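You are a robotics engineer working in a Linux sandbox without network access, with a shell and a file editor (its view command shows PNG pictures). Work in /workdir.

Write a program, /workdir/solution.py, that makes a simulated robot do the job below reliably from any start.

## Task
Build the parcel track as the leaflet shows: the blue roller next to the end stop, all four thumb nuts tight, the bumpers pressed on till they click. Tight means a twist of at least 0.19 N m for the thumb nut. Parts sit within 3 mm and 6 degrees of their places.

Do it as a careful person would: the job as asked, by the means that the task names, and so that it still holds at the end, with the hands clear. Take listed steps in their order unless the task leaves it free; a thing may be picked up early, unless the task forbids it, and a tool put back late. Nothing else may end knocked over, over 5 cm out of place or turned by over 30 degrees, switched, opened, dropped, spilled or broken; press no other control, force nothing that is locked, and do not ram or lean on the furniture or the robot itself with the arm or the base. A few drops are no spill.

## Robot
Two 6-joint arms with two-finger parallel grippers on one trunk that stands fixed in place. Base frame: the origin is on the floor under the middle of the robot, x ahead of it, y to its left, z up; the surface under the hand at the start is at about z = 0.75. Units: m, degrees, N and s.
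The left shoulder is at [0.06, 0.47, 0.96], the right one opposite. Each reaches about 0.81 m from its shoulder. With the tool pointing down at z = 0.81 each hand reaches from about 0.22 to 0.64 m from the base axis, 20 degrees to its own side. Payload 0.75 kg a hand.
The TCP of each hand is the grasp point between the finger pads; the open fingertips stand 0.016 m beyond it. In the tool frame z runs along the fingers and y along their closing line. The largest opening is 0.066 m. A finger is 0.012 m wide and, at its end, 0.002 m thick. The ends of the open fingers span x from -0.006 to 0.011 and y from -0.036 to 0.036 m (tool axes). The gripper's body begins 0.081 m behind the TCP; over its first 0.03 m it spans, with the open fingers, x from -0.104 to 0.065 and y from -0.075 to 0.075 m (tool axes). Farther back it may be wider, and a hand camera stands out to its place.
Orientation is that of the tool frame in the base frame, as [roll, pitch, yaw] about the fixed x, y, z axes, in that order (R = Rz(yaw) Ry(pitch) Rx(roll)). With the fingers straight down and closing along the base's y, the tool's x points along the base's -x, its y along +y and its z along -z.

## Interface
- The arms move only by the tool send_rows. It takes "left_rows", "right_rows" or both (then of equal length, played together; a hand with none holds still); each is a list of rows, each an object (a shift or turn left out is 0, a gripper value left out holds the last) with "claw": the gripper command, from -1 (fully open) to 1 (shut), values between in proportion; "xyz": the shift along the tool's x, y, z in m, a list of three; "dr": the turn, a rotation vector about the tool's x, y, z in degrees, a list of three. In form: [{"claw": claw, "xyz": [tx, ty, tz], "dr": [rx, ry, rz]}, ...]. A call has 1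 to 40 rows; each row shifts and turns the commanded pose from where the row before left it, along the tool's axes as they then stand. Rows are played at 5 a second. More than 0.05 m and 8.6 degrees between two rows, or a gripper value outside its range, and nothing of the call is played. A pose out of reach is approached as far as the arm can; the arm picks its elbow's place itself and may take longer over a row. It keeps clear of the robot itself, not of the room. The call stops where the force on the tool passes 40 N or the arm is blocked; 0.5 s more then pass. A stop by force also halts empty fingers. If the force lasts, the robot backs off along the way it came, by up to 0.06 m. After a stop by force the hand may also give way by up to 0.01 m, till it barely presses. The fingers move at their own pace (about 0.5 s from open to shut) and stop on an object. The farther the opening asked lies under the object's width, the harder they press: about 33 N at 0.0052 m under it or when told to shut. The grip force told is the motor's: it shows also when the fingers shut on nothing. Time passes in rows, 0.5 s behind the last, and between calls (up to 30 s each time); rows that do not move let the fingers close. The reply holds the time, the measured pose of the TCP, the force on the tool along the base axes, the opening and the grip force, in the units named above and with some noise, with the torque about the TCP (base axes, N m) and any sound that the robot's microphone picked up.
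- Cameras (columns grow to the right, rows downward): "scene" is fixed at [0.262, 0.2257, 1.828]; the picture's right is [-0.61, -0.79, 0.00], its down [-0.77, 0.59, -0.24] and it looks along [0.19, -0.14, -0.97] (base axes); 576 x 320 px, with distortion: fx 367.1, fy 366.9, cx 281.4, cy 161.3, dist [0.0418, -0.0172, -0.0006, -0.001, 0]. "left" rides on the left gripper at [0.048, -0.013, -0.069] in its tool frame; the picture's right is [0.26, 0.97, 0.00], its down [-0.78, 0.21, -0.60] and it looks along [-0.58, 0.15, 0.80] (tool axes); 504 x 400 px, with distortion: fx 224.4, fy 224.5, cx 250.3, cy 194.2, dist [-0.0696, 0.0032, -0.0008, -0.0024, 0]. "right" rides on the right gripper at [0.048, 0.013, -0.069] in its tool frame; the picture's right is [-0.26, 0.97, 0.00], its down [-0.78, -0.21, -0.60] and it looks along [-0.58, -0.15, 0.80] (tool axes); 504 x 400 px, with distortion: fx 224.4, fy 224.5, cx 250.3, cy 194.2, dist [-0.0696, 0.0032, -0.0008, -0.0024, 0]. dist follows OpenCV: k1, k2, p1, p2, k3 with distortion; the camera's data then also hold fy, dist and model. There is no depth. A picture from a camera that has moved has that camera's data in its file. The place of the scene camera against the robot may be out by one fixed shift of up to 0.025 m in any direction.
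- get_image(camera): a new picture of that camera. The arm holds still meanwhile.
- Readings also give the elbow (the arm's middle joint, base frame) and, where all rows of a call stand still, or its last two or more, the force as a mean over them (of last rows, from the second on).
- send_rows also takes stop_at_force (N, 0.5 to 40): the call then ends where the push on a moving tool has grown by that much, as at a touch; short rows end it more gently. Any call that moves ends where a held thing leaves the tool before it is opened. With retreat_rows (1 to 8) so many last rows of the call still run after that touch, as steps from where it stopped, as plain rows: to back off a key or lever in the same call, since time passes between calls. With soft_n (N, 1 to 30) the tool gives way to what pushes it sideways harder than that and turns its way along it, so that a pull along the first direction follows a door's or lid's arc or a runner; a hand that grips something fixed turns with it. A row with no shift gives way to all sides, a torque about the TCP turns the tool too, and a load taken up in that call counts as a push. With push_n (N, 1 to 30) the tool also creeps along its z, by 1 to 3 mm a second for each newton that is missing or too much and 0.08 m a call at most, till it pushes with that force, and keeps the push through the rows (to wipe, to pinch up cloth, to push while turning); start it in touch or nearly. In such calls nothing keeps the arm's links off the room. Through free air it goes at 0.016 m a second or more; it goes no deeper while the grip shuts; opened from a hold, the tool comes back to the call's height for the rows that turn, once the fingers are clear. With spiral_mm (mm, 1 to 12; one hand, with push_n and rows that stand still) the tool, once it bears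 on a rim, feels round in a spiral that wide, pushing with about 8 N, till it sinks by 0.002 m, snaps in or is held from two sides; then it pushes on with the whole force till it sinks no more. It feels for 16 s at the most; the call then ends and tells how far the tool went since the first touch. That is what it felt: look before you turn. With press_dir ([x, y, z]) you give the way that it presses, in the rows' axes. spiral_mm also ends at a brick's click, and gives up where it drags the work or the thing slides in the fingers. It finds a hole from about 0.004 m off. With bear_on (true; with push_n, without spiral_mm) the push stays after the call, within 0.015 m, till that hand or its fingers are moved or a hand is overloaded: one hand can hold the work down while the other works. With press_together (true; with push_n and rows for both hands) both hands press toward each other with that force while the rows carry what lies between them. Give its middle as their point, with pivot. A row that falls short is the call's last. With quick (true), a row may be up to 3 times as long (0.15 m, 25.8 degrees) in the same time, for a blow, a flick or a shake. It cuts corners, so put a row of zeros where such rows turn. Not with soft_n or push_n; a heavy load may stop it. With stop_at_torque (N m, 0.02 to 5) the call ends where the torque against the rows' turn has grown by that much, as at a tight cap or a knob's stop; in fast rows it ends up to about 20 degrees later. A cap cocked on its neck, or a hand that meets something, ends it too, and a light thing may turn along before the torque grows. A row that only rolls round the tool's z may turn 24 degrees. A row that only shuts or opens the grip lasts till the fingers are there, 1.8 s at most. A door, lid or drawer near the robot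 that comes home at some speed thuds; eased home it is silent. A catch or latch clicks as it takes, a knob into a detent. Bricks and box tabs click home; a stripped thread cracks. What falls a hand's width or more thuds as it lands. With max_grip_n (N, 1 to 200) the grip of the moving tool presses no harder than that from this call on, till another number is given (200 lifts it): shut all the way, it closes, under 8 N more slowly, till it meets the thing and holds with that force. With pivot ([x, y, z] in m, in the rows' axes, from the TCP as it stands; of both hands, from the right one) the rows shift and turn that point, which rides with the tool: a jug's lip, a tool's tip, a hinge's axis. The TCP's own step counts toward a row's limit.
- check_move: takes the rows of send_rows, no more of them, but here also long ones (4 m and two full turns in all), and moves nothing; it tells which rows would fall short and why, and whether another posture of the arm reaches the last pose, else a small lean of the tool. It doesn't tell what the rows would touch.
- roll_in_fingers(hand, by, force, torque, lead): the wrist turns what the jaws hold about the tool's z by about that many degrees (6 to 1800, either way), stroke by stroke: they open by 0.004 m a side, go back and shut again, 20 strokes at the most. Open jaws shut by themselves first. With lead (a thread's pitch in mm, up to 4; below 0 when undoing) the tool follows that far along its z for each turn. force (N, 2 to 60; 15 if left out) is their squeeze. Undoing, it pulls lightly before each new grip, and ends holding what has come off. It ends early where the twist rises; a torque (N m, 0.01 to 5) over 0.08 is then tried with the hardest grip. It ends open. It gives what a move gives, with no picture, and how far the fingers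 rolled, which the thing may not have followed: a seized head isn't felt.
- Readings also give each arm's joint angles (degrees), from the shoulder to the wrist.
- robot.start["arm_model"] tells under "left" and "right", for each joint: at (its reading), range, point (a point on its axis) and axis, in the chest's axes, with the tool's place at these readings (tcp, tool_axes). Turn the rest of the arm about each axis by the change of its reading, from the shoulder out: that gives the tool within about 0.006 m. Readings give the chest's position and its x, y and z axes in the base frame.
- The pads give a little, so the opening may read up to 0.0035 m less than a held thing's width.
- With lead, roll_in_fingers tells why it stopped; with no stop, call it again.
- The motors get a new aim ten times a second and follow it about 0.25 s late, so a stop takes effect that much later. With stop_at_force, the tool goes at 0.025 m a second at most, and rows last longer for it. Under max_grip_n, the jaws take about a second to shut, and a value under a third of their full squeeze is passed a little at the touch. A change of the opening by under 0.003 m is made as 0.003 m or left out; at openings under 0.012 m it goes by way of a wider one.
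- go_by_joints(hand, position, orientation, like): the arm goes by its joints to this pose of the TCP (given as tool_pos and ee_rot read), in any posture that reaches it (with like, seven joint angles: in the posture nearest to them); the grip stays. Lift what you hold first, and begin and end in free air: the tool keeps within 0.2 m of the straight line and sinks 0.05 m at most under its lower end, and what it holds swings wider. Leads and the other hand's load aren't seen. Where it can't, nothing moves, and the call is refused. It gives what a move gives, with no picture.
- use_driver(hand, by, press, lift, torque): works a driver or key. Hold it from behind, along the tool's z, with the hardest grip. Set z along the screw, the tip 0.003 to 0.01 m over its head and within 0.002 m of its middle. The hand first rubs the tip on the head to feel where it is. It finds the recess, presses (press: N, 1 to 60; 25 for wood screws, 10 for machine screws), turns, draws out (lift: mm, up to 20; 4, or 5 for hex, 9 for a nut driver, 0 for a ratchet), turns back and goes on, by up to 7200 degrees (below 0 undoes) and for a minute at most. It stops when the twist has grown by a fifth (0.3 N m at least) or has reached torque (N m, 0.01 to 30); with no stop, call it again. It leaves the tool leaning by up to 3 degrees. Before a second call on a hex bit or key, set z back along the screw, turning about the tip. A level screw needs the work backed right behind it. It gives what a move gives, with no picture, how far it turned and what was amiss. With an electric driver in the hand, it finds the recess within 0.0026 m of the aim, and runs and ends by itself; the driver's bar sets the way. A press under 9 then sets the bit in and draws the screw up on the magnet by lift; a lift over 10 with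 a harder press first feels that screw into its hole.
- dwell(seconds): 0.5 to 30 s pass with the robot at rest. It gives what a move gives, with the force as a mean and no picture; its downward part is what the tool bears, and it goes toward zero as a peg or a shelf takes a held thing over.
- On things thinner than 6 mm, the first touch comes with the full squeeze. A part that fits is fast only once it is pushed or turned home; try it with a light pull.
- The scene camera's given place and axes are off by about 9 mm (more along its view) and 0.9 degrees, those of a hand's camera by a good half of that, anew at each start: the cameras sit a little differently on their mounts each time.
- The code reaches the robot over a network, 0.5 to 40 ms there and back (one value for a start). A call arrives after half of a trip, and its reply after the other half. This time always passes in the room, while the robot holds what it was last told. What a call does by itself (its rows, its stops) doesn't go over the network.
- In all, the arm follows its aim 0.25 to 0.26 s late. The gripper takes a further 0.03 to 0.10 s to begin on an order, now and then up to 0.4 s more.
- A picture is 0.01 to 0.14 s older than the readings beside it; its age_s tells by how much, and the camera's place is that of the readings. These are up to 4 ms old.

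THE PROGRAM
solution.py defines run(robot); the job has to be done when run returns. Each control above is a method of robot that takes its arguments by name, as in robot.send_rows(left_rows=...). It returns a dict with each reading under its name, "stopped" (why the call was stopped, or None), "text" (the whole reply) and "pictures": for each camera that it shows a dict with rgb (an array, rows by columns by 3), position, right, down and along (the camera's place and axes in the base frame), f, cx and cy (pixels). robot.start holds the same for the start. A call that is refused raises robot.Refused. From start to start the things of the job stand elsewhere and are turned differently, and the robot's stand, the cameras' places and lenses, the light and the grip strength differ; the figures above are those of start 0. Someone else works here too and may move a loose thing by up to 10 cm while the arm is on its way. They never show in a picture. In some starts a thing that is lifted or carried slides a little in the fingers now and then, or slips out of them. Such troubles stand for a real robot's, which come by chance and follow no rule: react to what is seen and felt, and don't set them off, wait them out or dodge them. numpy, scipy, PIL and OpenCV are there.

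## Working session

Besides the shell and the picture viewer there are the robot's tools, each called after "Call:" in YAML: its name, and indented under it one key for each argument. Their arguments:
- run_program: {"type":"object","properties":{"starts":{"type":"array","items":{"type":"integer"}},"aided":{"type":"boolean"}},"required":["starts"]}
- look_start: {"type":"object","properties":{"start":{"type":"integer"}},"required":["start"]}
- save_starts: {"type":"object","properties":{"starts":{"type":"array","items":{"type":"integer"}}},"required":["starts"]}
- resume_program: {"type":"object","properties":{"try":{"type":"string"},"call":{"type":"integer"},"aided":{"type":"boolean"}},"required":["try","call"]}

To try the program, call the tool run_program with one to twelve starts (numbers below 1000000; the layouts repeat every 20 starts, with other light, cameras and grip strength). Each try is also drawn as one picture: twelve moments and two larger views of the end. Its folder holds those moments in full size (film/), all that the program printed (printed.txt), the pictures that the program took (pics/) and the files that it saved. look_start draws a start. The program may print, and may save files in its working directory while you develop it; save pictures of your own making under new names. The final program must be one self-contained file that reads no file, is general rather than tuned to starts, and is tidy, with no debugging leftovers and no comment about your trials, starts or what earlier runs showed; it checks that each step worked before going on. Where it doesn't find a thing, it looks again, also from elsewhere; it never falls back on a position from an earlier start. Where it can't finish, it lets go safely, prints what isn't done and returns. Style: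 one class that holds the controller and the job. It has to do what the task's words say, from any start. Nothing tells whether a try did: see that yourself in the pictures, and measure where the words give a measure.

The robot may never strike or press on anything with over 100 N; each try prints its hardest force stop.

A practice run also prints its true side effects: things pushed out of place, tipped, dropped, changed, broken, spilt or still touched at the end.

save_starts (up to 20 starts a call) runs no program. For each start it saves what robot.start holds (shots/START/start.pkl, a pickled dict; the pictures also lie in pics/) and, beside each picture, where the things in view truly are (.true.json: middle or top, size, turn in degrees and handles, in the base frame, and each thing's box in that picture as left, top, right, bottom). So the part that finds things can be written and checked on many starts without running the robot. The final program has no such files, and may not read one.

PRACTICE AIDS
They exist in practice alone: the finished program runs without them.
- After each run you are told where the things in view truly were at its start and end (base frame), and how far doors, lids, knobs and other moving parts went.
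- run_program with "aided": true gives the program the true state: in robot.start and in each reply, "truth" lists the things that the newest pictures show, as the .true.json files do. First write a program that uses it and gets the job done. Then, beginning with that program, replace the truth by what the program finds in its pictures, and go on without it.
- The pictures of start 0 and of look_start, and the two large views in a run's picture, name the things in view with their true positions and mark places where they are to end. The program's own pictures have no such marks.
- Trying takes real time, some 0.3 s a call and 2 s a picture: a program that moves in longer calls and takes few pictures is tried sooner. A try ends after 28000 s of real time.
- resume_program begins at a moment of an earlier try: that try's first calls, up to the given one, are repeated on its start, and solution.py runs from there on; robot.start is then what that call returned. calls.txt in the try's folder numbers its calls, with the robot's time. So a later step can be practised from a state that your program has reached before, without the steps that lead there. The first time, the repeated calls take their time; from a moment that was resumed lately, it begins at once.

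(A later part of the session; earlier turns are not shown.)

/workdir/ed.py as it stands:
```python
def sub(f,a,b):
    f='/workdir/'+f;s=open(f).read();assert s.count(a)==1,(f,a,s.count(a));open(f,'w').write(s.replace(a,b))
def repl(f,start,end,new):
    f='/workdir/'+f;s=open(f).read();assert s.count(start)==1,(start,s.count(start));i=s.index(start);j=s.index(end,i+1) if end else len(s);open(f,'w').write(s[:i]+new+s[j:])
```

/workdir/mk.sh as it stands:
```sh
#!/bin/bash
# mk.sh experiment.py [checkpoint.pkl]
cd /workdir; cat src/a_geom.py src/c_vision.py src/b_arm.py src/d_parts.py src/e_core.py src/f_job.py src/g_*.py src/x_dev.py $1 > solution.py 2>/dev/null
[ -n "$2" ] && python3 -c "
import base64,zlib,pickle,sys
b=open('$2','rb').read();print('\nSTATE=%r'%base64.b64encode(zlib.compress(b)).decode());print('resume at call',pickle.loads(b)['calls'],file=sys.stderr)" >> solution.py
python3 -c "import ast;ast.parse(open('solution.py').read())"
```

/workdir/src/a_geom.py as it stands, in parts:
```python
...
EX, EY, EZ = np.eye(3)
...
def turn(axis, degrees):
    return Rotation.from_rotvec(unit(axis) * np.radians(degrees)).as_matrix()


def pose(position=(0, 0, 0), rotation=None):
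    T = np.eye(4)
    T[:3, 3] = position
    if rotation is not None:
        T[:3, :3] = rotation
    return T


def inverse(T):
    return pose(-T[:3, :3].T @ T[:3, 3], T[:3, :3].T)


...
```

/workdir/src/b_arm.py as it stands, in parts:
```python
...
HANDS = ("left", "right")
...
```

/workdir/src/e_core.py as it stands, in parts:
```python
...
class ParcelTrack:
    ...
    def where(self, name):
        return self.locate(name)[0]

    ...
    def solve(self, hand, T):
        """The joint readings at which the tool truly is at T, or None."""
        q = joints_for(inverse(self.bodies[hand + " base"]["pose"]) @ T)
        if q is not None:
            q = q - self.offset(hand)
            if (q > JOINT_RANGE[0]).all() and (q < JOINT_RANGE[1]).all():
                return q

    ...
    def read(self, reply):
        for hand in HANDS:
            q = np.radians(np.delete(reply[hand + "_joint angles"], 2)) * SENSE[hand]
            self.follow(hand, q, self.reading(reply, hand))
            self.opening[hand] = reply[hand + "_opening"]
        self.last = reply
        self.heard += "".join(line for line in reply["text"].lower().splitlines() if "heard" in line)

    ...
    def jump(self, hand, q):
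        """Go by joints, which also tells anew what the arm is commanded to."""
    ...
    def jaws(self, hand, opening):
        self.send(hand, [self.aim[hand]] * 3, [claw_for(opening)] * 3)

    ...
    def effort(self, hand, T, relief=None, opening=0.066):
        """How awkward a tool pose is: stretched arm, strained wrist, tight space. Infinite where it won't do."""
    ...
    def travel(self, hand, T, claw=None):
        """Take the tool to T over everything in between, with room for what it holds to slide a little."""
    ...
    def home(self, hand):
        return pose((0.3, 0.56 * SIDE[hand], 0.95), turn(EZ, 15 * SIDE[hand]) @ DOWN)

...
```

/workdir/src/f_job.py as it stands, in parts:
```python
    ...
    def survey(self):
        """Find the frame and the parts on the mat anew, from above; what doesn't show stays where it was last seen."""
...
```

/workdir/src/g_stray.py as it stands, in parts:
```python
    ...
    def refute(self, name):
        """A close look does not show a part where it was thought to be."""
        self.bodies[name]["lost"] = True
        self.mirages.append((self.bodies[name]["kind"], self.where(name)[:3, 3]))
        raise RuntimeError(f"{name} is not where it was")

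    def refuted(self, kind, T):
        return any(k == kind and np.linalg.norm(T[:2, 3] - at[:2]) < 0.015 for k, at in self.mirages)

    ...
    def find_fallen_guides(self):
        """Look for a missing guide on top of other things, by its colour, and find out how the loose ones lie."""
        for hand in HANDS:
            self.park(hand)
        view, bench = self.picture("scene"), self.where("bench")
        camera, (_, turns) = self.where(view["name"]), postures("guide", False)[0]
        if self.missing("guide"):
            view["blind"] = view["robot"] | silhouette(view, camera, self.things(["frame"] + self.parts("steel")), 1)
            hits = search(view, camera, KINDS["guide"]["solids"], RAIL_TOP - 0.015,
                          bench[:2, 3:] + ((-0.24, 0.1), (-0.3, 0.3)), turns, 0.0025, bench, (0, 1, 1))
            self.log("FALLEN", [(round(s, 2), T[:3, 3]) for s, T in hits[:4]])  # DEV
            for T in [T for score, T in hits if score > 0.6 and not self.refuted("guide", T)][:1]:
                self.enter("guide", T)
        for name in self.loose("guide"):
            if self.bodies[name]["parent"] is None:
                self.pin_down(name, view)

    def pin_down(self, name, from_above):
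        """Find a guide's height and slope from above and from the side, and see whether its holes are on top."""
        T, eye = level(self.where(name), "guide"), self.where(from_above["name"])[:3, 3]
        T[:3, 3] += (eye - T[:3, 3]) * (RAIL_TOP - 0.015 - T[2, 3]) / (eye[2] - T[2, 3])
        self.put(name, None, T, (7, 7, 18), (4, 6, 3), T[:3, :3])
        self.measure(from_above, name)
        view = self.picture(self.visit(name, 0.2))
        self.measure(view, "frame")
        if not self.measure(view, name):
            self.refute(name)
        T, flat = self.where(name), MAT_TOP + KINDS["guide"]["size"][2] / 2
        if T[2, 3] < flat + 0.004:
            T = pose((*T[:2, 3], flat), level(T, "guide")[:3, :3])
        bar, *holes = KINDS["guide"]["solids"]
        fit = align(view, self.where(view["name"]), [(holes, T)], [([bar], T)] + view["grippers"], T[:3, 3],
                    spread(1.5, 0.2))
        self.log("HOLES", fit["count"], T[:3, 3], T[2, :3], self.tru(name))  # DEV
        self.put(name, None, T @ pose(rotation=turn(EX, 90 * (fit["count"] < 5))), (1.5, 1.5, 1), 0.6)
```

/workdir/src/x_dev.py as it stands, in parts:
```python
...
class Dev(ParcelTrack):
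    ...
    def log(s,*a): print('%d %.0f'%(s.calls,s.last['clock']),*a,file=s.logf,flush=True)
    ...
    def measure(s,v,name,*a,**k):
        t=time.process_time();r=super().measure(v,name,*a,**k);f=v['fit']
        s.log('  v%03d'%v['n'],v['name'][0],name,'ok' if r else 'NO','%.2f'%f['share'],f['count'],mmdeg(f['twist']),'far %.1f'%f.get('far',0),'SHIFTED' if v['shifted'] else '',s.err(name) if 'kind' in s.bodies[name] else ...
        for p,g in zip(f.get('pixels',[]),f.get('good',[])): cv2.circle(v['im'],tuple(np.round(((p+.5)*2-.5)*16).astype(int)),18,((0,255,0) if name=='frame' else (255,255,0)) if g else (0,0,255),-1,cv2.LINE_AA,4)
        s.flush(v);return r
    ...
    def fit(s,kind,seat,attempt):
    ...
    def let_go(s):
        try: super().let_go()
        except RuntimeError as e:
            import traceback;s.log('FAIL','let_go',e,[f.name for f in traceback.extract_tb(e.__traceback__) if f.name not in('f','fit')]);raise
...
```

```bash
cd /workdir && cat src/g_nuts.py
```

```text
    # ------------------------------------------------------------ nuts and bumpers

    def take(self, hand, name, G):
        """Pick up a small part with grasp G. Where it lies badly for that, move it to a better spot first."""
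        kind = self.bodies[name]["kind"]
        cost, U = self.stance(hand, kind, self.lying(name), G, self.relief([name]))
        if cost > 5:
            plans = {mover: self.plan(mover, name, [self.lying(name)]) for mover in HANDS}
            mover = min(HANDS, key=lambda h: plans[h][0])
            if plans[mover][1] is None:
                self.rake(name)
            self.park(other(mover))
            self.pick(mover, name, *plans[mover][1:])
            self.set_down(mover, name, (hand, G))
            cost, U = self.stance(hand, kind, self.lying(name), G, self.relief([name]))
        if U is None:
            raise RuntimeError(f"the {hand} hand cannot get at {name}")
        self.park(other(hand))
        self.pick(hand, name, G, U)

    def inspect(self, name):
        """Look at a nut on the mat from close by, and take it to lie in the way that explains the picture best."""
        solids, best = KINDS["nut"]["solids"], (1.15, None)
        view, region = self.picture(self.visit(name, 0.15)), np.add.outer(self.where(name)[:2, 3], (-0.02, 0.02))
        self.measure(view, "frame")
        camera, bench, others = self.where(view["name"]), self.where("bench"), self.setting(view, name)
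        for height, turns in postures("nut", toppled=True):
            for R in turns:
                for score, T in search(view, camera, solids, MAT_TOP + height, region, [R], 0.0025, bench)[:1]:
                    fit = align(view, camera, [(solids, T)], others, T[:3, 3], spread((3, 3, 1), (0.5, 0.5, 6)), 200)
                    T = motion(fit["twist"] * (1, 1, 0, 0, 0, 1), T[:3, 3]) @ T
                    best = max(best, (score + fit["share"] - 0.08 * (R[2, 2] < 0.9), T), key=rating)
        if best[1] is not None:
            self.put(name, None, best[1], (2, 2, 0.3), (0.3, 0.3, 4))

    def tipping(self, hand, name, tilt, goal):
        """The best way for a hand to bring a nut from one tilt to another, such that it can go on from there:
        the effort, the hand, the grasp and the nut's first and last pose."""
        relief, here, opening = self.relief([name]), self.where(name), self.room("nut")
        places, best = [], (np.inf, hand, None, None, None)
        for spot, yaw in itertools.product([here] + self.free_spots(name, relief)[::3], range(0, 360, 15)):
            V = pose((*spot[:2, 3], MAT_TOP + NUT_RESTS[goal]), turn(EZ, yaw) @ turn(EY, goal))
            onward = tipping_grasps(goal, NEXT_TILT[goal], [10], [0.002]) if goal else []
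            places.append((min((self.effort(hand, V @ G, relief, opening) for _, G in onward), default=0), V))
        for cost, G in tipping_grasps(tilt, goal):
            more, U = self.stance(hand, "nut", here, G, relief)
            for later, V in places:
                total = cost + more + later
                if total < best[0] and total + self.effort(hand, V @ G) < best[0]:
                    best = min(best, (total + self.effort(hand, V @ G, relief, opening), hand, G, U, V), key=rating)
        return best

    def stand_up(self, name):
        """See that a nut stands on its collar. A toppled one is righted by a quarter turn at a time, and is moved
        first where it lies badly for that."""
        for _ in range(6):
            self.inspect(name)
            tilt = min(NUT_RESTS, key=lambda angle: abs(np.cos(np.radians(angle)) - self.axis(name)[2]))
            if not tilt:
                return
            ways = [min((self.tipping(hand, name, tilt, goal) for hand in HANDS), key=rating)
                    for goal in (NEXT_TILT[tilt], tilt)]
            _, hand, G, U, V = ways[int(ways[0][0] > ways[1][0] + 8)]
            if G is None:
                self.rake(name)
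            self.park(other(hand))
            self.pick(hand, name, G, U)
            self.set_down(hand, name, spots=[V])
        raise RuntimeError(f"{name} cannot be stood up")

    def arc(self, hand, centre, G, relief):
        """The best clockwise stroke that grasp G can make about an upright axis: its cost, its first and last
        heading, and those of its easiest stretch."""
        headings, best = np.arange(0, -720, -2.5), (np.inf, 0, 0)
        costs = [min(1e6, self.effort(hand, pose(centre, turn(EZ, a)) @ G, relief, self.room("nut")))
                 for a in headings[:144]]
        sums = np.cumsum(np.r_[0, costs, costs])

        def means(steps):
            return (sums[steps + 1:] - sums[:-steps - 1]) / (steps + 1)

        for steps in range(5, 61):
            first = means(steps)[:144].argmin()
            if means(steps)[first] < 1e3:
                best = min(best, (60 / steps + means(steps)[first] / 4, first, steps))
        cost, first, steps = best
        fewer = min(steps, 18)
        easy = first + means(fewer)[first:first + steps - fewer + 1].argmin()
        return cost, headings[[first, first + steps]], headings[[easy, easy + fewer]]

    def spanner(self, name, seat):
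        """The hand and the grasp that turn a nut on its stud best."""
        centre, relief = carry(self.where("frame"), seat[:3, 3]), self.relief([name])
        cost, hand, G = min(((cost / 3 + self.arc(hand, centre, G, relief)[0], hand, G)
                             for hand in HANDS for cost, G in self.grasps("nut")), key=rating)
        if not np.isfinite(cost):
            raise RuntimeError(f"neither hand can turn {name} on its stud")
        return hand, G

    def heading(self, hand, G, near):
        """The heading, as near to a given one as whole turns allow, that the hand gives a nut held with grasp G."""
        R = self.where(hand)[:3, :3] @ G[:3, :3].T
        return near + (np.degrees(np.arctan2(R[1, 0], R[0, 0])) - near + 180) % 360 - 180

    def swing(self, hand, centre, G, last, free=True, opening=None):
        """Take the tool round an upright axis to a heading, once the fingers have an opening.
        Tells how far it went clockwise."""
        first = self.heading(hand, G, last)
        path = [self.reach(hand, pose(centre, turn(EZ, heading)) @ G, 0.006)
                for heading in np.linspace(first, last, int(abs(last - first) / 7.9) + 2)[1:]]
        if opening is None:
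            self.drive(hand, path, free)
        else:
            self.drive(hand, path, free, claw_for(opening), pause=2)
        return first - self.heading(hand, G, last)

    def twist(self, hand):
        """The clockwise twist about the upright that the hand exerts, joint friction included."""
        return self.last[hand + "_torque"][2]

    def start_nut(self, hand, name, seat):
        """Set a held nut on its stud and turn it till a light pull shows that the thread has taken."""
        body = self.bodies[name]
        centre = carry(self.where("frame"), seat[:3, 3])
        cost, _, (first, last) = self.arc(hand, centre + THREAD * EZ, inverse(body["pose"]), self.relief())
        if not np.isfinite(cost):
            raise RuntimeError(f"{name} sits badly in the fingers")
        over = self.line_up(hand, name, seat, NUT_ENTRY, pose(centre, turn(EZ, first)))
        for attempt in range(12):
            G = inverse(body["pose"])
            axis = (over(THREAD, beside(attempt)) @ body["pose"])[:3, 3]
            self.settle(hand, over(NUT_ENTRY + 0.004, beside(attempt)))
            for depth in (0.003, 0.005, 0.007):
                self.glide(hand, over(THREAD - depth, beside(attempt)), 0.003, free=False)
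                if self.height_over(name, seat) < THREAD + 0.0006 or self.last[hand + "_contact_force"][2] > 9:
                    break
            body.update(turned=self.swing(hand, axis - depth * EZ, G, last, free=False), running=None)
            if not self.comes_up(hand) and self.holds(hand, name):
                self.jaws(hand, self.room("nut"))
                self.held[hand] = None
                return self.put(name, "frame", self.where("frame") @ raised(seat, THREAD), (0.3, 0.3, 0.5), 0.3)
            self.glide(hand, raised(self.where(hand), 0.007), 0.004)
            self.swing(hand, axis + (NUT_ENTRY + 0.005 - THREAD) * EZ, G, first)
            self.watch(hand, name, touched=True)
        raise RuntimeError(f"{name} does not take on its stud")

    def screw(self, hand, name, seat, G):
        """Turn a started nut down stroke by stroke, till the twist has grown well beyond what is asked for.

        The last strokes are made in short steps, whose twists are held against that of the freely running nut.
        Where the strokes drag the frame, the hand leans a little the other way."""
        body, beyond, origin = self.bodies[name], 0, self.where(name)[:3, 3]
        _, wide, easy = self.arc(hand, carry(self.where("frame"), seat[:3, 3]), G, self.relief([name]))
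        for _ in range(250):
            left = 360 * THREAD / PITCH - body["turned"]
            height = max(0, PITCH * left / 360)
            self.put(name, "frame", self.where("frame") @ raised(seat, height), (0.3, 0.3, 0.6), 0.3)
            if beyond > 0.12 or left < -900:
                break
            probing = left < (70 if body["running"] is not None else 600)
            first, last = easy if probing else wide
            self.swing(hand, self.where(name)[:3, 3], G, first, opening=self.room("nut"))
            self.jostle()
            self.look(hand, name, wary=False)
            centre, twists = self.where(name)[:3, 3], []
            for tolerance in (0.0015, 0.0028):
                self.settle(hand, pose(centre, turn(EZ, first)) @ G, tolerance, 2)
            centre = centre + np.clip(0.5 * (origin - centre), -0.002, 0.002) * (1, 1, 0)
            steps = max(3, int(np.ceil((first - last) / 7.5)))
            for heading in np.linspace(first, last, steps + 1)[1:] if probing else [max(last, first - left + 55)]:
                body["turned"] += self.swing(hand, centre, G, heading, free=False, opening=None if twists else 0)
                if not self.holds(hand, name):
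                    raise RuntimeError(f"{name} is not between the fingers")
                twists.append(self.twist(hand))
                if probing and body["running"] is not None:
                    beyond += max(0, twists[-1] - body["running"] - TIGHT)
                if beyond > 0.12:
                    break
            if probing and body["running"] is None:
                body["running"] = np.percentile(twists, 75)
        self.jaws(hand, self.room("nut"))
        self.glide(hand, raised(self.where(hand), 0.03), 0.006)
        if beyond <= 0.12:
            raise RuntimeError(f"{name} does not get tight")

    def fit_nut(self, name, seat):
        hand, G = self.spanner(name, seat)
        if self.bodies[name]["parent"] == "frame":
            heading = self.arc(hand, carry(self.where("frame"), seat[:3, 3]), G, self.relief([name]))[2][0]
            self.seize(hand, name, G, pose(self.where(name)[:3, 3], turn(EZ, heading)))
        else:
            self.stand_up(name)
            self.take(hand, name, G)
            self.start_nut(hand, name, seat)
        self.screw(hand, name, seat, G)
        self.confirm(hand, name, seat)

    def clicked(self):
        return "snap" in self.heard or "click" in self.heard

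    def push_home(self, hand, name, seat):
        """Bear on a bumper's top with the shut fingertips, harder and harder, till it clicks."""
        if not self.look(hand, name) or np.linalg.norm(self.ends_over(name, seat).mean(0)[:2]) > 0.005:
            self.bodies[name]["lost"] = True
            raise RuntimeError(f"{name} is not on its peg")
        R = self.where(hand)[:3, :3]
        tip = min(FINGERTIP @ R.T, key=lambda corner: corner[2])
        home = pose(carry(self.where("frame") @ seat, (0, 0, KINDS["bumper"]["size"][2] / 2)) - tip, R)
        self.glide(hand, raised(home, 0.02), claw=1)
        self.settle(hand, raised(home, 0.018))
        self.glide(hand, home, 0.004, free=False)
        for newtons in (10, 16, 21, 25, 28, 31, 33, 33):
            if not self.clicked() and self.where(hand)[2, 3] > home[2, 3] - 0.005:
                self.press(hand, newtons)
        self.relax(hand)
        self.glide(hand, raised(home, 0.028), 0.006, free=False)
        self.jaws(hand, 0.066)
        if not self.clicked():
            raise RuntimeError(f"{name} does not click")

    def fit_bumper(self, name, seat):
        """Slip a bumper over its peg, and press it on from above, since it would slide in the fingers."""
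        plans = {hand: self.plan(hand, name, [self.where("frame") @ seat]) for hand in HANDS}
        hand = min(HANDS, key=lambda h: plans[h][0])
        _, G, U = plans[hand]
        if G is None:
            raise RuntimeError(f"neither hand can bring {name} to its peg")
        if self.bodies[name]["parent"] == "frame":
            self.travel(hand, U @ raised(G, 0.04), claw=-1)
        else:
            self.take(hand, name, G)
            self.heard = ""
            self.thread(hand, name, seat, PEG_TOP, [PEG_TOP - 0.0035])
            for newtons in (8, 12):
                self.press(hand, newtons)
            self.release(hand, name, "frame", self.where("frame") @ raised(seat, 0.003))
        if not self.clicked():
            self.push_home(hand, name, seat)
        self.confirm(hand, name, seat)
```

```bash
cd /workdir && python3 - <<'E'
from ed import *
f='src/g_stray.py'
sub(f,'''        """Find a guide's height and slope from above and from the side, and see whether its holes are on top."""''','''        """Find how a guide lies, from above and from the side, and see whether its holes are on top."""''')
sub(f,'''(7, 7, 18), (4, 6, 3), T[:3, :3])''','''(7, 7, 18), (7, 7, 3), T[:3, :3])''')
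sub(f,'''        self.measure(view, "frame")
        if not self.measure(view, name):
            self.refute(name)
''','''        self.measure(view, "frame")
        body, rolled, counts = self.bodies[name], [], []
        for roll in (0, -18, 18, -36, 36):
            body["pose"] = (rolled or [body["pose"]])[0] @ pose(rotation=turn(EX, roll))
            self.measure(view, name, least=np.inf)
            rolled.append(body["pose"])
            counts.append(view["fit"]["count"] * (1 - abs(roll) / 360))
        body["pose"] = rolled[np.argmax(counts)]
        if not self.measure(view, name):
            self.refute(name)
''')
sub(f,'''            for T in [T for score, T in hits if score > 0.6 and not self.refuted("guide", T)][:1]:''','''            for T in [T for score, T in hits if score > (0.8 if self.refuted("guide", T) else 0.6)][:1]:''')
E
cat > e20.py <<'E'
def experiment(s):
    # the guide is let fall in several places, to try the recovery
    s.read(s.robot.start)
    for h in HANDS: s.jump(h,s.solve(h,s.home(h)))
    s.checkpoint=lambda t:0
    thread=s.thread
    drops=[(-0.1,0.0,0.045,22,0),(-0.0945,0,0.012,0,0)]
    def drop(hand,name,*a):
        if not drops: return thread(hand,name,*a)
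        x,y,z,yaw,roll=drops.pop(0);G=inverse(s.bodies[name]['pose']);best=(np.inf,None)
        relief=s.relief()
        for r,f,w,dy,dx in itertools.product({roll,-roll},(90,270),{yaw,-yaw},(0,-.02,.02),(0,-.015) if yaw else (0,)):
            U=s.where('frame')@pose((x+dx,y+dy,z),turn(EZ,w+f)@turn(EX,r))
            best=min(best,(s.effort(hand,U@G,relief,.02) if s.solve(hand,U@G) is not None else np.inf,U),key=rating)
        if best[1] is None: s.log('NO DROP',[(s.solve(hand,s.where('frame')@pose((x,y,z),turn(EZ,f))@G)) for f in (90,270)])
        s.log('DROP',x,y,z,yaw,roll,best[0])
        if best[1] is None: return drop(hand,name,*a)
        s.travel(hand,best[1]@G);s.jaws(hand,.03);s.k2=0
        raise RuntimeError('dropped')
    s.thread=drop
    kind,seat=s.todo[s.k];s.k+=1;s.k2=1
    while s.k2<6:
        try:
            s.let_go();s.survey();s.fails=0;s.fit(kind,seat,s.k2);print('done');return
        except RuntimeError as e: print(s.calls,e);s.k2+=1
E
./mk.sh e20.py runs/037_start162/ck_09.pkl; cat lg.sh; cat sm.py
```

```text
#!/bin/bash
# lg.sh run from to : compact log between call numbers
awk -v a=$2 -v b=$3 '$1+0>=a && $1+0<=b' runs/$1/log.txt | grep -vE "> (plan|travel|height_over|jaws|relax|park)" | sed -E 's/ \[[-0-9. ]+\] \[[-01 ]+\] F/ F/; s/ +/ /g; s/ [0-9.]+s$//' | cut -c1-${4:-150}
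#!/usr/bin/env python3
# compact summary of runs: sm.py 019 [start...]
import sys,glob,re
for d in sorted(glob.glob('/workdir/runs/%s_start*'%sys.argv[1])):
    st=d.split('start')[-1]
    if sys.argv[2:] and st not in sys.argv[2:]: continue
    L=open(d+'/log.txt').read().split('\n');out=[];cnt={};last=0
    for l in L:
        w=l.split()
        if len(w)<3 or not w[0].isdigit(): continue
        if w[2]=='DONE': out.append('%s%s+%d'%(w[3][:2],w[4],int(w[0])-last));last=int(w[0])
        elif w[2]=='CHECKPOINT' and w[3]=='00': last=int(w[0])
        elif w[2]=='FAIL': out.append('\n   FAIL@%s %s\n   '%(w[0],re.sub(r'stopped in row \d+ \(\w+ hand\): |; the commanded pose is now the measured one|\(the readings are from after the stop\)','',' '.join(w[3:]))[:170].replace("'","")))
        elif w[2]=='TEXT':
            t=re.sub(r"'stops so far: [^']*',? ?",'',l.split('TEXT',1)[1]);t=re.sub(r'[-\d.]+','#',t)
            if '[]' in t and 'None' in t or 'snap' in t: continue
            t=re.sub(r'.*\(row #: (.*?);.*',r'\1',t);t=re.sub(r'.*hand\): ','',t)[:50];cnt.setdefault(t,[]).append(w[0])
        elif 'SHIFTED' in l: cnt.setdefault('shifted',[]).append(w[0]+w[4][:2])
    print('==',st,' '.join(out))
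    for k,v in cnt.items(): print('    *',k.strip(),len(v),' '.join(v[:6]))resume at call 369
```

Call:
resume_program:
  try: "037_start162"
  call: 388
  aided: true

```text
start 162: the program ran to its end; ended at 1241 s after 139 calls; force stops 0; side effects: none; picture: runs/041_start162/film.png
truly, at the start (base frame, m): steel roller middle [0.599, 0.295, 0.771], turned 0.0 degrees; steel roller middle [0.395, 0.295, 0.771], turned 0.0 degrees; steel roller middle [0.65, 0.295, 0.771], turned 0.0 degrees; steel roller middle [0.446, 0.295, 0.771], turned 0.0 degrees; steel roller middle [0.701, 0.295, 0.771], turned 0.0 degrees; steel roller middle [0.548, 0.295, 0.771], turned 0.0 degrees; brake roller middle [0.497, 0.295, 0.771], turned 0.0 degrees; end stop middle [0.55, -0.43, 0.789], turned -90.0 degrees; side guide middle [0.472, -0.05, 0.765], turned -90.0 degrees; side guide middle [0.416, -0.03, 0.765], turned -90.0 degrees; entry bumper middle [0.665, -0.3, 0.769], turned -90.0 degrees; thumb nut middle [0.58, -0.3, 0.767], turned -90.0 degrees; thumb nut middle [0.58, -0.362, 0.767], turned -90.0 degrees; entry bumper middle [0.665, -0.362, 0.769], turned -90.0 degrees; thumb nut middle [0.505, -0.3, 0.767], turned -90.0 degrees; thumb nut middle [0.489, -0.384, 0.767], turned -19.0 degrees
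truly, at the end (base frame, m): steel roller middle [0.611, -0.04, 0.796], turned -90.0 degrees; steel roller middle [0.61, 0.051, 0.796], turned -90.0 degrees; steel roller middle [0.611, -0.086, 0.796], turned -90.0 degrees; steel roller middle [0.61, 0.006, 0.796], turned -90.0 degrees; steel roller middle [0.611, -0.132, 0.796], turned -90.0 degrees; steel roller middle [0.611, 0.098, 0.796], turned -90.0 degrees; brake roller middle [0.611, -0.178, 0.796], turned -90.0 degrees; end stop middle [0.611, -0.222, 0.809], turned -90.0 degrees; side guide middle [0.687, -0.04, 0.811], turned -90.0 degrees; side guide middle [0.517, -0.037, 0.765], turned -90.0 degrees; entry bumper middle [0.665, -0.3, 0.769], turned -90.0 degrees; thumb nut middle [0.58, -0.3, 0.767], turned -90.0 degrees; thumb nut middle [0.58, -0.362, 0.767], turned -90.0 degrees; entry bumper middle [0.665, -0.362, 0.769], turned -90.0 degrees; thumb nut middle [0.505, -0.3, 0.767], turned -90.0 degrees; thumb nut middle [0.489, -0.384, 0.767], turned -19.0 degrees
388 neither hand can get at guide 2
407 dropped
448 dropped
460 neither hand can get at guide 2
472 neither hand can get at guide 2
484 neither hand can get at guide 2
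496 neither hand can get at guide 2
508 neither hand can get at guide 2
```

```bash
cd /workdir && ./lg.sh 041_start162 380 475 170 | grep -v drive
```

```text
380 863 face right dist 170 [ 0.6 0. -0.8] [ 51. 48. 58. -18. 61. 62.]
381 863 v120 r frame ok 0.61 213 [0.3 -0.3 0.1|0.1 -0.1 -0.0] far 1.2
381 863 v120 r guide 2 ok 0.66 206 [-0.9 0.3 1.3|0.2 0.0 0.2] far 1.4 [-2.3 1.1 0.2]
381 863 RAKE -4.414822567100812 left [0.1009 0.0141 0.0098] [ 0.4225 0.011 -0.9063] [-0.9997 -0.026 0. ]
384 879 v121 l frame ok 0.69 157 [-1.2 -0.9 -0.3|-0.2 0.1 0.0] far 1.2
384 879 v121 l guide 2 ok 0.70 53 [-0.5 0.4 0.4|-0.0 -0.2 -0.1] far 0.9 [-2.6 1.4 0.5]
388 890 FAIL 10 guide neither hand can get at guide 2 ['fit_long', 'fetch', 'rake']
389 891 op 0.0 24.3 F [3.1, -3.6, -0.3] [0.13, 0.15, 0.11] at [0.4722 0.0749 0.8297]
390 892 op 0.0101 0.1 F [0.1, 1.3, -0.6] [-0.19, -0.06, -0.05] at [0.4722 0.0752 0.8298]
393 902 op 0.0661 0.1 F [3.5, -1.6, 1.3] [0.04, 0.14, -0.02] at [ 0.2973 -0.5611 0.9493]
394 903 op 0.0661 0.2 F [3.8, -1.4, 1.0] [0.02, 0.16, 0.02] at [ 0.2972 -0.5611 0.9491]
394 903 > survey
395 903 v122 s frame ok 0.50 288 [0.1 0.2 0.5|0.0 0.1 -0.0] far 0.8
395 903 > spot
395 903 v122 s guide 2 ok 0.90 114 [0.5 1.9 -0.2|-0.0 -0.1 0.2] far 0.5 [-2.4 -0.8 -0. ]
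395 903 v122 s bumper 1 ok 1.00 28 [0.7 -0.7 0.0|-0.0 -0.0 -0.0] far 0.2 [-5.3 -2.9 0. ]
395 903 v122 s bumper 2 ok 1.00 28 [1.2 -1.2 0.0|-0.0 -0.0 -0.0] far 0.4 [-4.7 -2.9 0. ]
395 903 v122 s nut 1 ok 0.85 28 [0.4 1.1 -0.1|0.0 -0.0 0.0] far 0.3 [-5.8 -1.5 -0. ]
395 903 v122 s nut 2 ok 0.81 25 [-0.7 1.7 -0.1|0.0 -0.0 -0.0] far 0.4 [-5.9 -1.4 -0. ]
395 903 v122 s nut 3 ok 0.81 25 [0.7 -1.2 0.0|-0.0 0.0 0.0] far 0.3 [-5.5 -0.8 0. ]
395 903 v122 s nut 4 ok 0.82 23 [1.1 -1.2 0.0|-0.0 0.0 0.0] far 0.4 [-5.1 -0.8 0. ]
395 903 STEP 10 guide [-0.076 0. 0.007] 2
395 903 > find_fallen_guides
396 903 > pin_down guide 2
396 903 v123 s guide 2 ok 0.85 109 [1.0 -0.7 -4.0|3.8 -5.4 0.3] far 1.0 [-6.8 3.8 21.3]
396 903 > face right 0.2
397 918 face right dist 200 [ 0.58 0.12 -0.8 ] [ 54. 35. 71. -15. 57. 52.]
398 918 v124 r frame ok 0.62 270 [1.1 -0.2 0.7|-0.2 -0.3 0.1] far 1.1
398 918 v124 r guide 2 NO 1.00 360 [5.1 -4.0 -21.1|-2.3 3.5 -0.2] far 2.5 [-6.8 3.8 21.3]
398 918 v124 r guide 2 NO 0.29 108 [3.2 -3.1 -16.3|-1.6 -0.1 -0.3] far 1.2 [-6.8 3.8 21.3]
398 918 v124 r guide 2 NO 1.00 361 [5.0 -3.4 -21.1|0.6 -13.8 -0.7] far 6.1 [-6.8 3.8 21.3]
398 918 v124 r guide 2 NO 0.34 104 [3.1 -2.8 -15.3|-1.6 0.1 -0.2] far 1.1 [-6.8 3.8 21.3]
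398 918 v124 r guide 2 NO 0.48 206 [3.6 -3.6 -18.2|-1.3 -2.7 -0.4] far 1.8 [-6.8 3.8 21.3]
398 918 v124 r guide 2 ok 1.00 360 [5.1 -4.0 -21.1|-2.3 3.5 -0.2] far 2.5 [-2.7 -0.2 1.5]
398 918 HOLES 35 [ 0.4813 -0.0272 0.765 ] [0. 0. 1.] {'centre': [0.484, -0.027, 0.765], 'yaw': -80.0, 'tilt': 0, 'foot_top_z': [0.758, 0.772]}
398 918 > fit_long guide 2
398 918 > fetch guide 2
398 918 plan 6.4 grasp [-50. 0. 12.] tool z [ 0.11 -0.63 -0.77] q [-39. 49. 78. -55. 32. 75.]
398 918 plan 9.9 grasp [-1. 0. 13.] tool z [-0.06 0.34 -0.94] q [ 41. 59. 50. 19. 60. -63.]
398 918 plan 3.3 grasp [-46. 0. 13.] tool z [ 0.06 -0.34 -0.94] q [-43. 55. 58. -17. 51. 38.]
398 918 plan 4.0 grasp [-46. 0. 13.] tool z [ 0. 0.34 -0.94] q [ 34. 53. 52. 18. 63. -59.]
398 918 plan 5.3 grasp [-50. 0. 12.] tool z [-0. -0.64 -0.77] q [-34. 59. 46. -42. 56. 66.]
399 928 > pick left guide 2
399 928 > seize left guide 2
401 935 v125 l frame ok 0.59 167 [0.2 -0.5 0.4|0.0 -0.3 -0.1] far 1.1
401 935 v125 l guide 2 ok 0.95 147 [0.1 -0.4 0.6|0.0 -0.7 0.3] far 1.3 [-2.6 -0.5 0.4]
401 935 > grip left guide 2
404 940 op 0.0142 30.8 F [-4.5, 3.7, 3.8] [0.26, 0.22, -0.08] at [0.4732 0.0212 0.7786]
405 942 DROP -0.1 0.0 0.045 22 0 0.2653802580917692
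407 948 op 0.0302 0.0 F [0.6, -0.4, 2.9] [0.05, 0.16, -0.1] at [ 0.4882 -0.0157 0.8613]
407 948 FAIL 10 guide dropped ['fit_long', 'drop']
408 949 op 0.0661 0.2 F [2.8, -1.3, 0.9] [0.02, 0.18, 0.0] at [ 0.2976 -0.5597 0.9499]
409 950 op 0.0661 0.0 F [2.5, -1.4, 1.5] [-0.01, 0.17, 0.02] at [ 0.2975 -0.5597 0.9498]
410 951 op 0.0302 0.1 F [1.1, -0.5, -2.4] [-0.16, -0.15, 0.09] at [ 0.4883 -0.015 0.8608]
411 952 op 0.0401 0.0 F [-0.1, -0.7, -1.2] [-0.11, -0.12, 0.08] at [ 0.4883 -0.0149 0.8607]
413 962 > survey
414 962 v126 s frame ok 0.46 262 [0.1 0.1 0.2|-0.0 0.0 -0.0] far 0.5
414 962 > spot
414 962 v126 s bumper 1 ok 1.00 28 [0.8 -0.6 0.0|-0.0 -0.0 0.0] far 0.2 [-5.2 -2.8 0. ]
414 962 v126 s bumper 2 ok 1.00 28 [1.0 -0.9 0.0|-0.0 -0.0 -0.0] far 0.3 [-5. -2.7 0. ]
414 962 v126 s nut 1 ok 0.85 28 [0.4 1.2 -0.1|-0.0 -0.0 0.0] far 0.3 [-5.9 -1.5 -0. ]
414 962 v126 s nut 2 ok 0.81 25 [-0.6 1.8 -0.1|0.0 -0.0 -0.0] far 0.4 [-5.8 -1.3 -0. ]
414 962 v126 s nut 3 ok 0.83 25 [0.6 -0.9 0.0|-0.0 0.0 0.0] far 0.2 [-5.7 -0.4 0. ]
414 962 v126 s nut 4 ok 0.82 23 [0.9 -1.0 -0.0|-0.0 0.0 0.0] far 0.3 [-5.4 -0.6 0. ]
414 962 STEP 10 guide [-0.076 0. 0.007] 1
414 962 > dropped_in guide
414 962 > face right 0.15
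415 975 face right dist 150 [ 0.73 0. -0.69] [ 42. 27. 91. -30. 41. 64.]
416 975 v127 r frame ok 0.59 169 [0.1 -0.2 0.4|-0.1 -0.1 0.1] far 0.6
416 975 v127 r guide 2 NO 0.27 57 [-4.2 0.1 -8.1|-0.5 -2.8 -0.5] far 3.2 [28.5 24.7 11. ]
416 975 > find_fallen_guides
418 981 FALLEN [(np.float64(0.87), array([ 0.4962, -0.0557, 0.789 ])), (np.float64(0.86), array([ 0.5012, -0.0707, 0.789 ])), (np.float64(0.86), array([ 0.5087, -0.0782, 
418 981 > pin_down guide 2
418 981 v128 s guide 2 ok 0.70 92 [-0.5 -5.4 8.3|0.7 1.2 -2.2] far 1.2 [-7.3 3.8 -2.8]
418 981 > face right 0.2
419 989 face right dist 200 [ 0.55 0.24 -0.8 ] [47. 29. 80. -9. 51. 31.]
420 989 v129 r frame ok 0.57 273 [1.0 -0.0 -0.1|-0.1 -0.2 0.1] far 0.9
420 989 v129 r guide 2 NO 0.31 110 [2.1 -4.1 -1.7|-12.3 -2.4 -0.8] far 2.8 [-7.3 3.8 -2.8]
420 989 v129 r guide 2 NO 0.81 268 [2.8 -5.4 7.3|-9.1 -13.7 -1.2] far 4.2 [-7.3 3.8 -2.8]
420 989 v129 r guide 2 NO 0.29 106 [4.4 -7.0 -7.5|-12.0 -3.9 -1.0] far 2.6 [-7.3 3.8 -2.8]
420 989 v129 r guide 2 NO 0.78 181 [3.6 -6.3 9.8|-10.8 -10.1 -1.4] far 3.7 [-7.3 3.8 -2.8]
420 989 v129 r guide 2 NO 0.40 96 [1.1 -4.3 12.8|-12.0 -5.0 -1.1] far 2.5 [-7.3 3.8 -2.8]
420 989 v129 r guide 2 ok 0.81 268 [2.8 -5.4 7.3|-9.1 -13.7 -1.2] far 4.2 [-5.1 -1.2 4.9]
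420 989 HOLES 0 [ 0.4979 -0.0662 0.8049] [-0.2223 -0.416 0.8817] {'centre': [0.503, -0.065, 0.8], 'yaw': -63.0, 'tilt': 26, 'foot_top_z': [0.758, 0.843]}
420 989 > fit_long guide 2
420 989 > fetch guide 2
420 989 plan 3.2 grasp [-46. -13. 0.] tool z [ 0.59 -0.3 -0.75] q [-55. 50. 70. 40. 29. -28.]
420 989 plan 4.0 grasp [-46. 0. 13.] tool z [ 0. 0.34 -0.94] q [ 34. 53. 52. 18. 63. -59.]
420 989 plan 2.8 grasp [-46. 13. 0.] tool z [ 0.3 0.3 -0.9] q [ 38. 39. 81. 6. 33. -86.]
420 989 plan 5.3 grasp [-50. 0. 12.] tool z [-0. -0.64 -0.77] q [-34. 59. 46. -42. 56. 66.]
421 999 > pick left guide 2
421 999 > seize left guide 2
423 1007 v130 l frame ok 0.52 237 [-0.6 -1.1 0.3|-0.1 -0.0 -0.1] far 0.9
423 1007 v130 l guide 2 ok 0.79 151 [-1.4 0.1 1.2|0.1 -0.4 0.3] far 1.6 [-5.7 -1.3 5.3]
423 1007 > face left 0.16
424 1015 face left dist 160 [ 0.84 0. -0.55] [-63. 58. 39. 37. 67. -80.]
425 1015 v131 l frame ok 0.55 320 [0.8 0.6 0.6|-0.1 -0.2 0.2] far 1.2
425 1015 v131 l guide 2 ok 0.82 226 [-0.5 -2.7 0.2|0.4 -0.3 -0.2] far 1.9 [-5.2 -4.7 5.3]
427 1020 v132 l frame ok 0.58 248 [-0.8 -0.7 0.0|-0.1 -0.0 -0.0] far 1.1
427 1020 v132 l guide 2 ok 0.81 145 [1.7 0.0 0.2|0.2 0.2 0.3] far 3.3 [-3.5 -5.1 5.1]
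427 1020 > grip left guide 2
433 1028 op 0.0144 31.3 F [-3.6, 3.6, 4.1] [0.13, -0.09, 0.05] at [ 0.4742 -0.0304 0.8064]
434 1030 > hand_over left right guide 2
436 1035 v133 l frame ok 0.52 103 [-1.1 -1.2 -2.1|-0.1 0.3 -0.1] far 1.2
436 1035 v133 l guide 2 ok 0.68 125 [0.9 0.0 -1.2|0.0 -0.7 0.2] far 1.7 [-6.6 -4.3 1.7]
439 1044 v134 r frame ok 0.53 87 [-1.0 0.8 -0.3|0.1 0.1 0.0] far 0.8
439 1044 v134 r guide 2 ok 0.69 109 [2.3 0.6 -1.7|0.3 -0.2 0.3] far 2.2 [-3.7 -4.3 1.6]
439 1044 > grip right guide 2
442 1052 op 0.0137 30.2 F [0.7, 1.1, 0.8] [-0.04, 0.11, 0.02] at [ 0.3987 -0.1165 0.8137]
443 1054 op 0.0322 0.1 F [-0.8, 2.0, 1.2] [0.02, 0.02, 0.05] at [ 0.3786 -0.0246 0.814 ]
446 1065 DROP -0.0945 0 0.012 0 0 0.00642437643714088
448 1071 op 0.0302 0.0 F [1.8, 2.3, 1.4] [-0.15, 0.09, 0.07] at [ 0.513 -0.0872 0.8292]
448 1071 FAIL 10 guide dropped ['fit_long', 'drop']
449 1072 op 0.0322 0.1 F [-0.2, -1.6, -2.4] [0.1, -0.19, -0.02] at [0.2996 0.5584 0.9496]
450 1073 op 0.0423 0.1 F [-0.1, -1.5, 1.2] [0.01, 0.05, -0.04] at [0.2997 0.5583 0.9496]
451 1074 op 0.0302 0.0 F [1.2, 0.7, -1.1] [0.05, 0.12, -0.03] at [ 0.5129 -0.0871 0.8288]
452 1076 op 0.0401 0.1 F [2.8, 2.6, -1.3] [0.02, 0.14, 0.0] at [ 0.513 -0.0871 0.8289]
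454 1084 > survey
455 1084 v135 s frame ok 0.52 297 [-0.0 0.1 0.4|0.0 0.1 -0.0] far 0.4
455 1084 > spot
455 1084 v135 s guide 2 ok 0.58 82 [-1.0 -0.3 -0.1|0.0 -0.0 0.0] far 0.2 [-4.3 -0.5 -0. ]
455 1084 v135 s bumper 1 ok 1.00 28 [0.5 -0.6 -0.0|-0.0 -0.0 -0.0] far 0.2 [-5.5 -2.8 0. ]
455 1084 v135 s bumper 2 ok 1.00 28 [1.1 -1.0 0.0|-0.0 -0.0 -0.0] far 0.3 [-4.9 -2.7 0. ]
455 1084 v135 s nut 1 ok 0.85 28 [0.2 -0.7 -0.0|-0.0 -0.0 -0.0] far 0.2 [-6. -0.8 0. ]
455 1084 v135 s nut 2 ok 0.81 25 [0.6 -0.6 -0.0|-0.0 0.0 0.0] far 0.2 [-5.6 -0.2 0. ]
455 1084 v135 s nut 3 ok 0.81 25 [-0.7 -0.3 -0.0|0.0 0.0 -0.0] far 0.2 [-5.9 -0.9 -0. ]
455 1084 v135 s nut 4 ok 0.82 23 [0.7 -0.9 -0.0|0.0 0.0 0.0] far 0.3 [-5.5 -0.5 0. ]
455 1084 STEP 10 guide [-0.076 0. 0.007] 1
455 1084 > find_fallen_guides
456 1084 > pin_down guide 2
456 1084 v136 s guide 2 ok 0.73 99 [2.5 -1.9 -4.0|3.8 -15.4 0.4] far 2.3 [-7.8 3.8 21.9]
456 1084 > face right 0.2
457 1098 face right dist 200 [ 0.6 0. -0.8] [ 52. 41. 60. -17. 65. 61.]
458 1098 v137 r frame ok 0.67 291 [0.9 -0.4 0.8|-0.1 -0.2 0.1] far 1.0
458 1098 v137 r guide 2 NO 0.50 210 [4.2 -2.8 -19.2|-1.5 6.3 0.2] far 3.0 [-7.8 3.8 21.9]
458 1098 v137 r guide 2 NO 0.36 112 [5.8 -4.4 -25.1|-2.6 0.5 -0.6] far 1.8 [-7.8 3.8 21.9]
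458 1098 v137 r guide 2 NO 0.78 295 [6.1 -3.1 -22.1|-2.2 -1.4 -0.4] far 2.9 [-7.8 3.8 21.9]
458 1098 v137 r guide 2 NO 0.64 204 [3.6 -3.4 -17.6|-2.4 -4.0 -0.5] far 2.8 [-7.8 3.8 21.9]
458 1098 v137 r guide 2 NO 0.53 208 [5.3 -3.5 -20.4|-1.6 5.1 0.1] far 2.8 [-7.8 3.8 21.9]
458 1098 v137 r guide 2 ok 0.78 295 [6.1 -3.1 -22.1|-2.2 -1.4 -0.4] far 2.9 [-3.1 0.9 1.9]
458 1098 HOLES 0 [ 0.5139 -0.0361 0.765 ] [0. 0. 1.] {'centre': [0.517, -0.037, 0.765], 'yaw': -90.0, 'tilt': 90, 'foot_top_z': [0.758, 0.773]}
458 1098 > fit_long guide 2
458 1098 > fetch guide 2
458 1098 plan 4.0 grasp [-46. 0. 13.] tool z [ 0. 0.34 -0.94] q [ 34. 53. 52. 18. 63. -59.]
458 1098 plan 5.3 grasp [-50. 0. 12.] tool z [-0. -0.64 -0.77] q [-34. 59. 46. -42. 56. 66.]
458 1098 > rake guide 2
458 1098 > face right 0.17
459 1103 face right dist 170 [ 0.6 0. -0.8] [ 50. 47. 59. -17. 61. 61.]
460 1103 v138 r frame ok 0.64 191 [0.5 -0.4 -0.0|0.0 -0.1 0.0] far 1.1
460 1103 v138 r guide 2 ok 0.99 312 [0.9 -0.1 0.4|0.0 -1.0 0.3] far 1.9 [-2.3 0.9 0.3]
460 1103 FAIL 10 guide neither hand can get at guide 2 ['fit_long', 'fetch', 'rake']
461 1106 op 0.0423 0.0 F [-1.5, 0.0, -1.6] [0.1, -0.06, -0.03] at [0.2993 0.5585 0.9498]
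462 1107 op 0.0524 0.1 F [1.0, -0.3, 0.1] [-0.12, 0.19, 0.0] at [0.2994 0.5585 0.9498]
463 1108 op 0.0661 0.2 F [4.4, 5.0, 0.4] [-0.09, 0.06, 0.01] at [ 0.4816 -0.0472 0.8526]
464 1109 op 0.0661 0.0 F [3.4, 4.6, -0.5] [-0.08, 0.04, -0.04] at [ 0.4816 -0.0472 0.8527]
466 1118 > survey
467 1118 v139 s frame ok 0.52 294 [-0.0 0.1 0.3|0.0 0.1 -0.0] far 0.4
467 1118 > spot
467 1118 v139 s guide 2 ok 0.59 82 [-1.1 -0.2 -0.1|0.0 -0.0 0.0] far 0.3 [-4.4 -0.4 -0. ]
467 1118 v139 s bumper 1 ok 1.00 28 [0.7 -0.6 0.0|-0.0 -0.0 -0.0] far 0.2 [-5.3 -2.9 0. ]
467 1118 v139 s bumper 2 ok 1.00 28 [0.6 -1.0 0.0|-0.0 -0.0 -0.0] far 0.3 [-5.3 -2.7 0. ]
467 1118 v139 s nut 1 ok 0.85 29 [0.0 -0.8 0.0|-0.0 -0.0 -0.0] far 0.2 [-6.2 -0.9 0. ]
467 1118 v139 s nut 2 ok 0.81 26 [0.5 -0.5 -0.0|-0.0 0.0 0.0] far 0.1 [-5.7 -0.1 0. ]
467 1118 v139 s nut 3 ok 0.81 25 [-0.9 0.2 -0.0|0.0 -0.0 -0.0] far 0.2 [-6.1 -0.4 -0. ]
467 1118 v139 s nut 4 ok 0.83 24 [0.9 -0.9 -0.0|0.0 0.0 0.0] far 0.3 [-5.3 -0.5 0. ]
467 1118 STEP 10 guide [-0.076 0. 0.007] 2
467 1118 > find_fallen_guides
468 1118 > pin_down guide 2
468 1118 v140 s guide 2 ok 0.71 97 [2.6 -1.9 -4.2|4.0 -15.4 0.4] far 2.3 [-7.9 4. 21.7]
468 1118 > face right 0.2
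469 1132 face right dist 200 [ 0.6 0. -0.8] [ 52. 41. 60. -17. 65. 61.]
470 1132 v141 r frame ok 0.66 293 [1.0 -0.6 0.5|-0.1 -0.3 0.0] far 1.2
470 1132 v141 r guide 2 NO 0.53 213 [4.1 -2.8 -18.9|-1.6 6.6 0.2] far 3.1 [-7.9 4. 21.7]
470 1132 v141 r guide 2 NO 0.39 116 [5.7 -4.4 -24.8|-2.9 0.2 -0.7] far 1.8 [-7.9 4. 21.7]
470 1132 v141 r guide 2 NO 0.79 306 [6.0 -2.8 -21.7|-2.3 -1.5 -0.4] far 2.8 [-7.9 4. 21.7]
470 1132 v141 r guide 2 NO 0.67 209 [3.6 -3.3 -17.5|-2.4 -4.1 -0.6] far 3.0 [-7.9 4. 21.7]
470 1132 v141 r guide 2 NO 0.53 209 [5.2 -3.5 -20.1|-1.7 5.1 0.0] far 2.7 [-7.9 4. 21.7]
470 1132 v141 r guide 2 ok 0.79 306 [6.0 -2.8 -21.7|-2.3 -1.5 -0.4] far 2.8 [-3.3 1.5 1.8]
470 1132 HOLES 0 [ 0.5137 -0.0355 0.765 ] [0. 0. 1.] {'centre': [0.517, -0.037, 0.765], 'yaw': -90.0, 'tilt': 90, 'foot_top_z': [0.758, 0.773]}
470 1132 > fit_long guide 2
470 1132 > fetch guide 2
470 1132 plan 4.0 grasp [-46. 0. 13.] tool z [ 0. 0.34 -0.94] q [ 34. 53. 52. 18. 63. -59.]
470 1132 plan 5.3 grasp [-50. 0. 12.] tool z [-0. -0.64 -0.77] q [-34. 59. 46. -42. 56. 66.]
470 1132 > rake guide 2
470 1132 > face right 0.17
471 1138 face right dist 170 [ 0.6 0. -0.8] [ 50. 47. 59. -18. 60. 61.]
472 1138 v142 r frame ok 0.64 186 [0.4 -0.2 0.3|0.0 -0.1 0.0] far 0.8
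472 1138 v142 r guide 2 ok 1.00 311 [0.7 -0.5 0.6|0.0 -1.0 0.3] far 1.9 [-2.5 1.1 0.3]
472 1138 FAIL 10 guide neither hand can get at guide 2 ['fit_long', 'fetch', 'rake']
473 1140 op 0.0524 0.0 F [1.2, 0.2, 0.6] [-0.05, 0.04, -0.02] at [0.2989 0.5586 0.9499]
474 1141 op 0.0623 0.1 F [3.4, 0.9, 0.5] [-0.08, 0.17, -0.01] at [0.299 0.5586 0.9499]
475 1142 op 0.0661 0.1 F [5.5, 5.8, 0.2] [-0.09, 0.08, -0.07] at [ 0.4827 -0.0471 0.8506]
```

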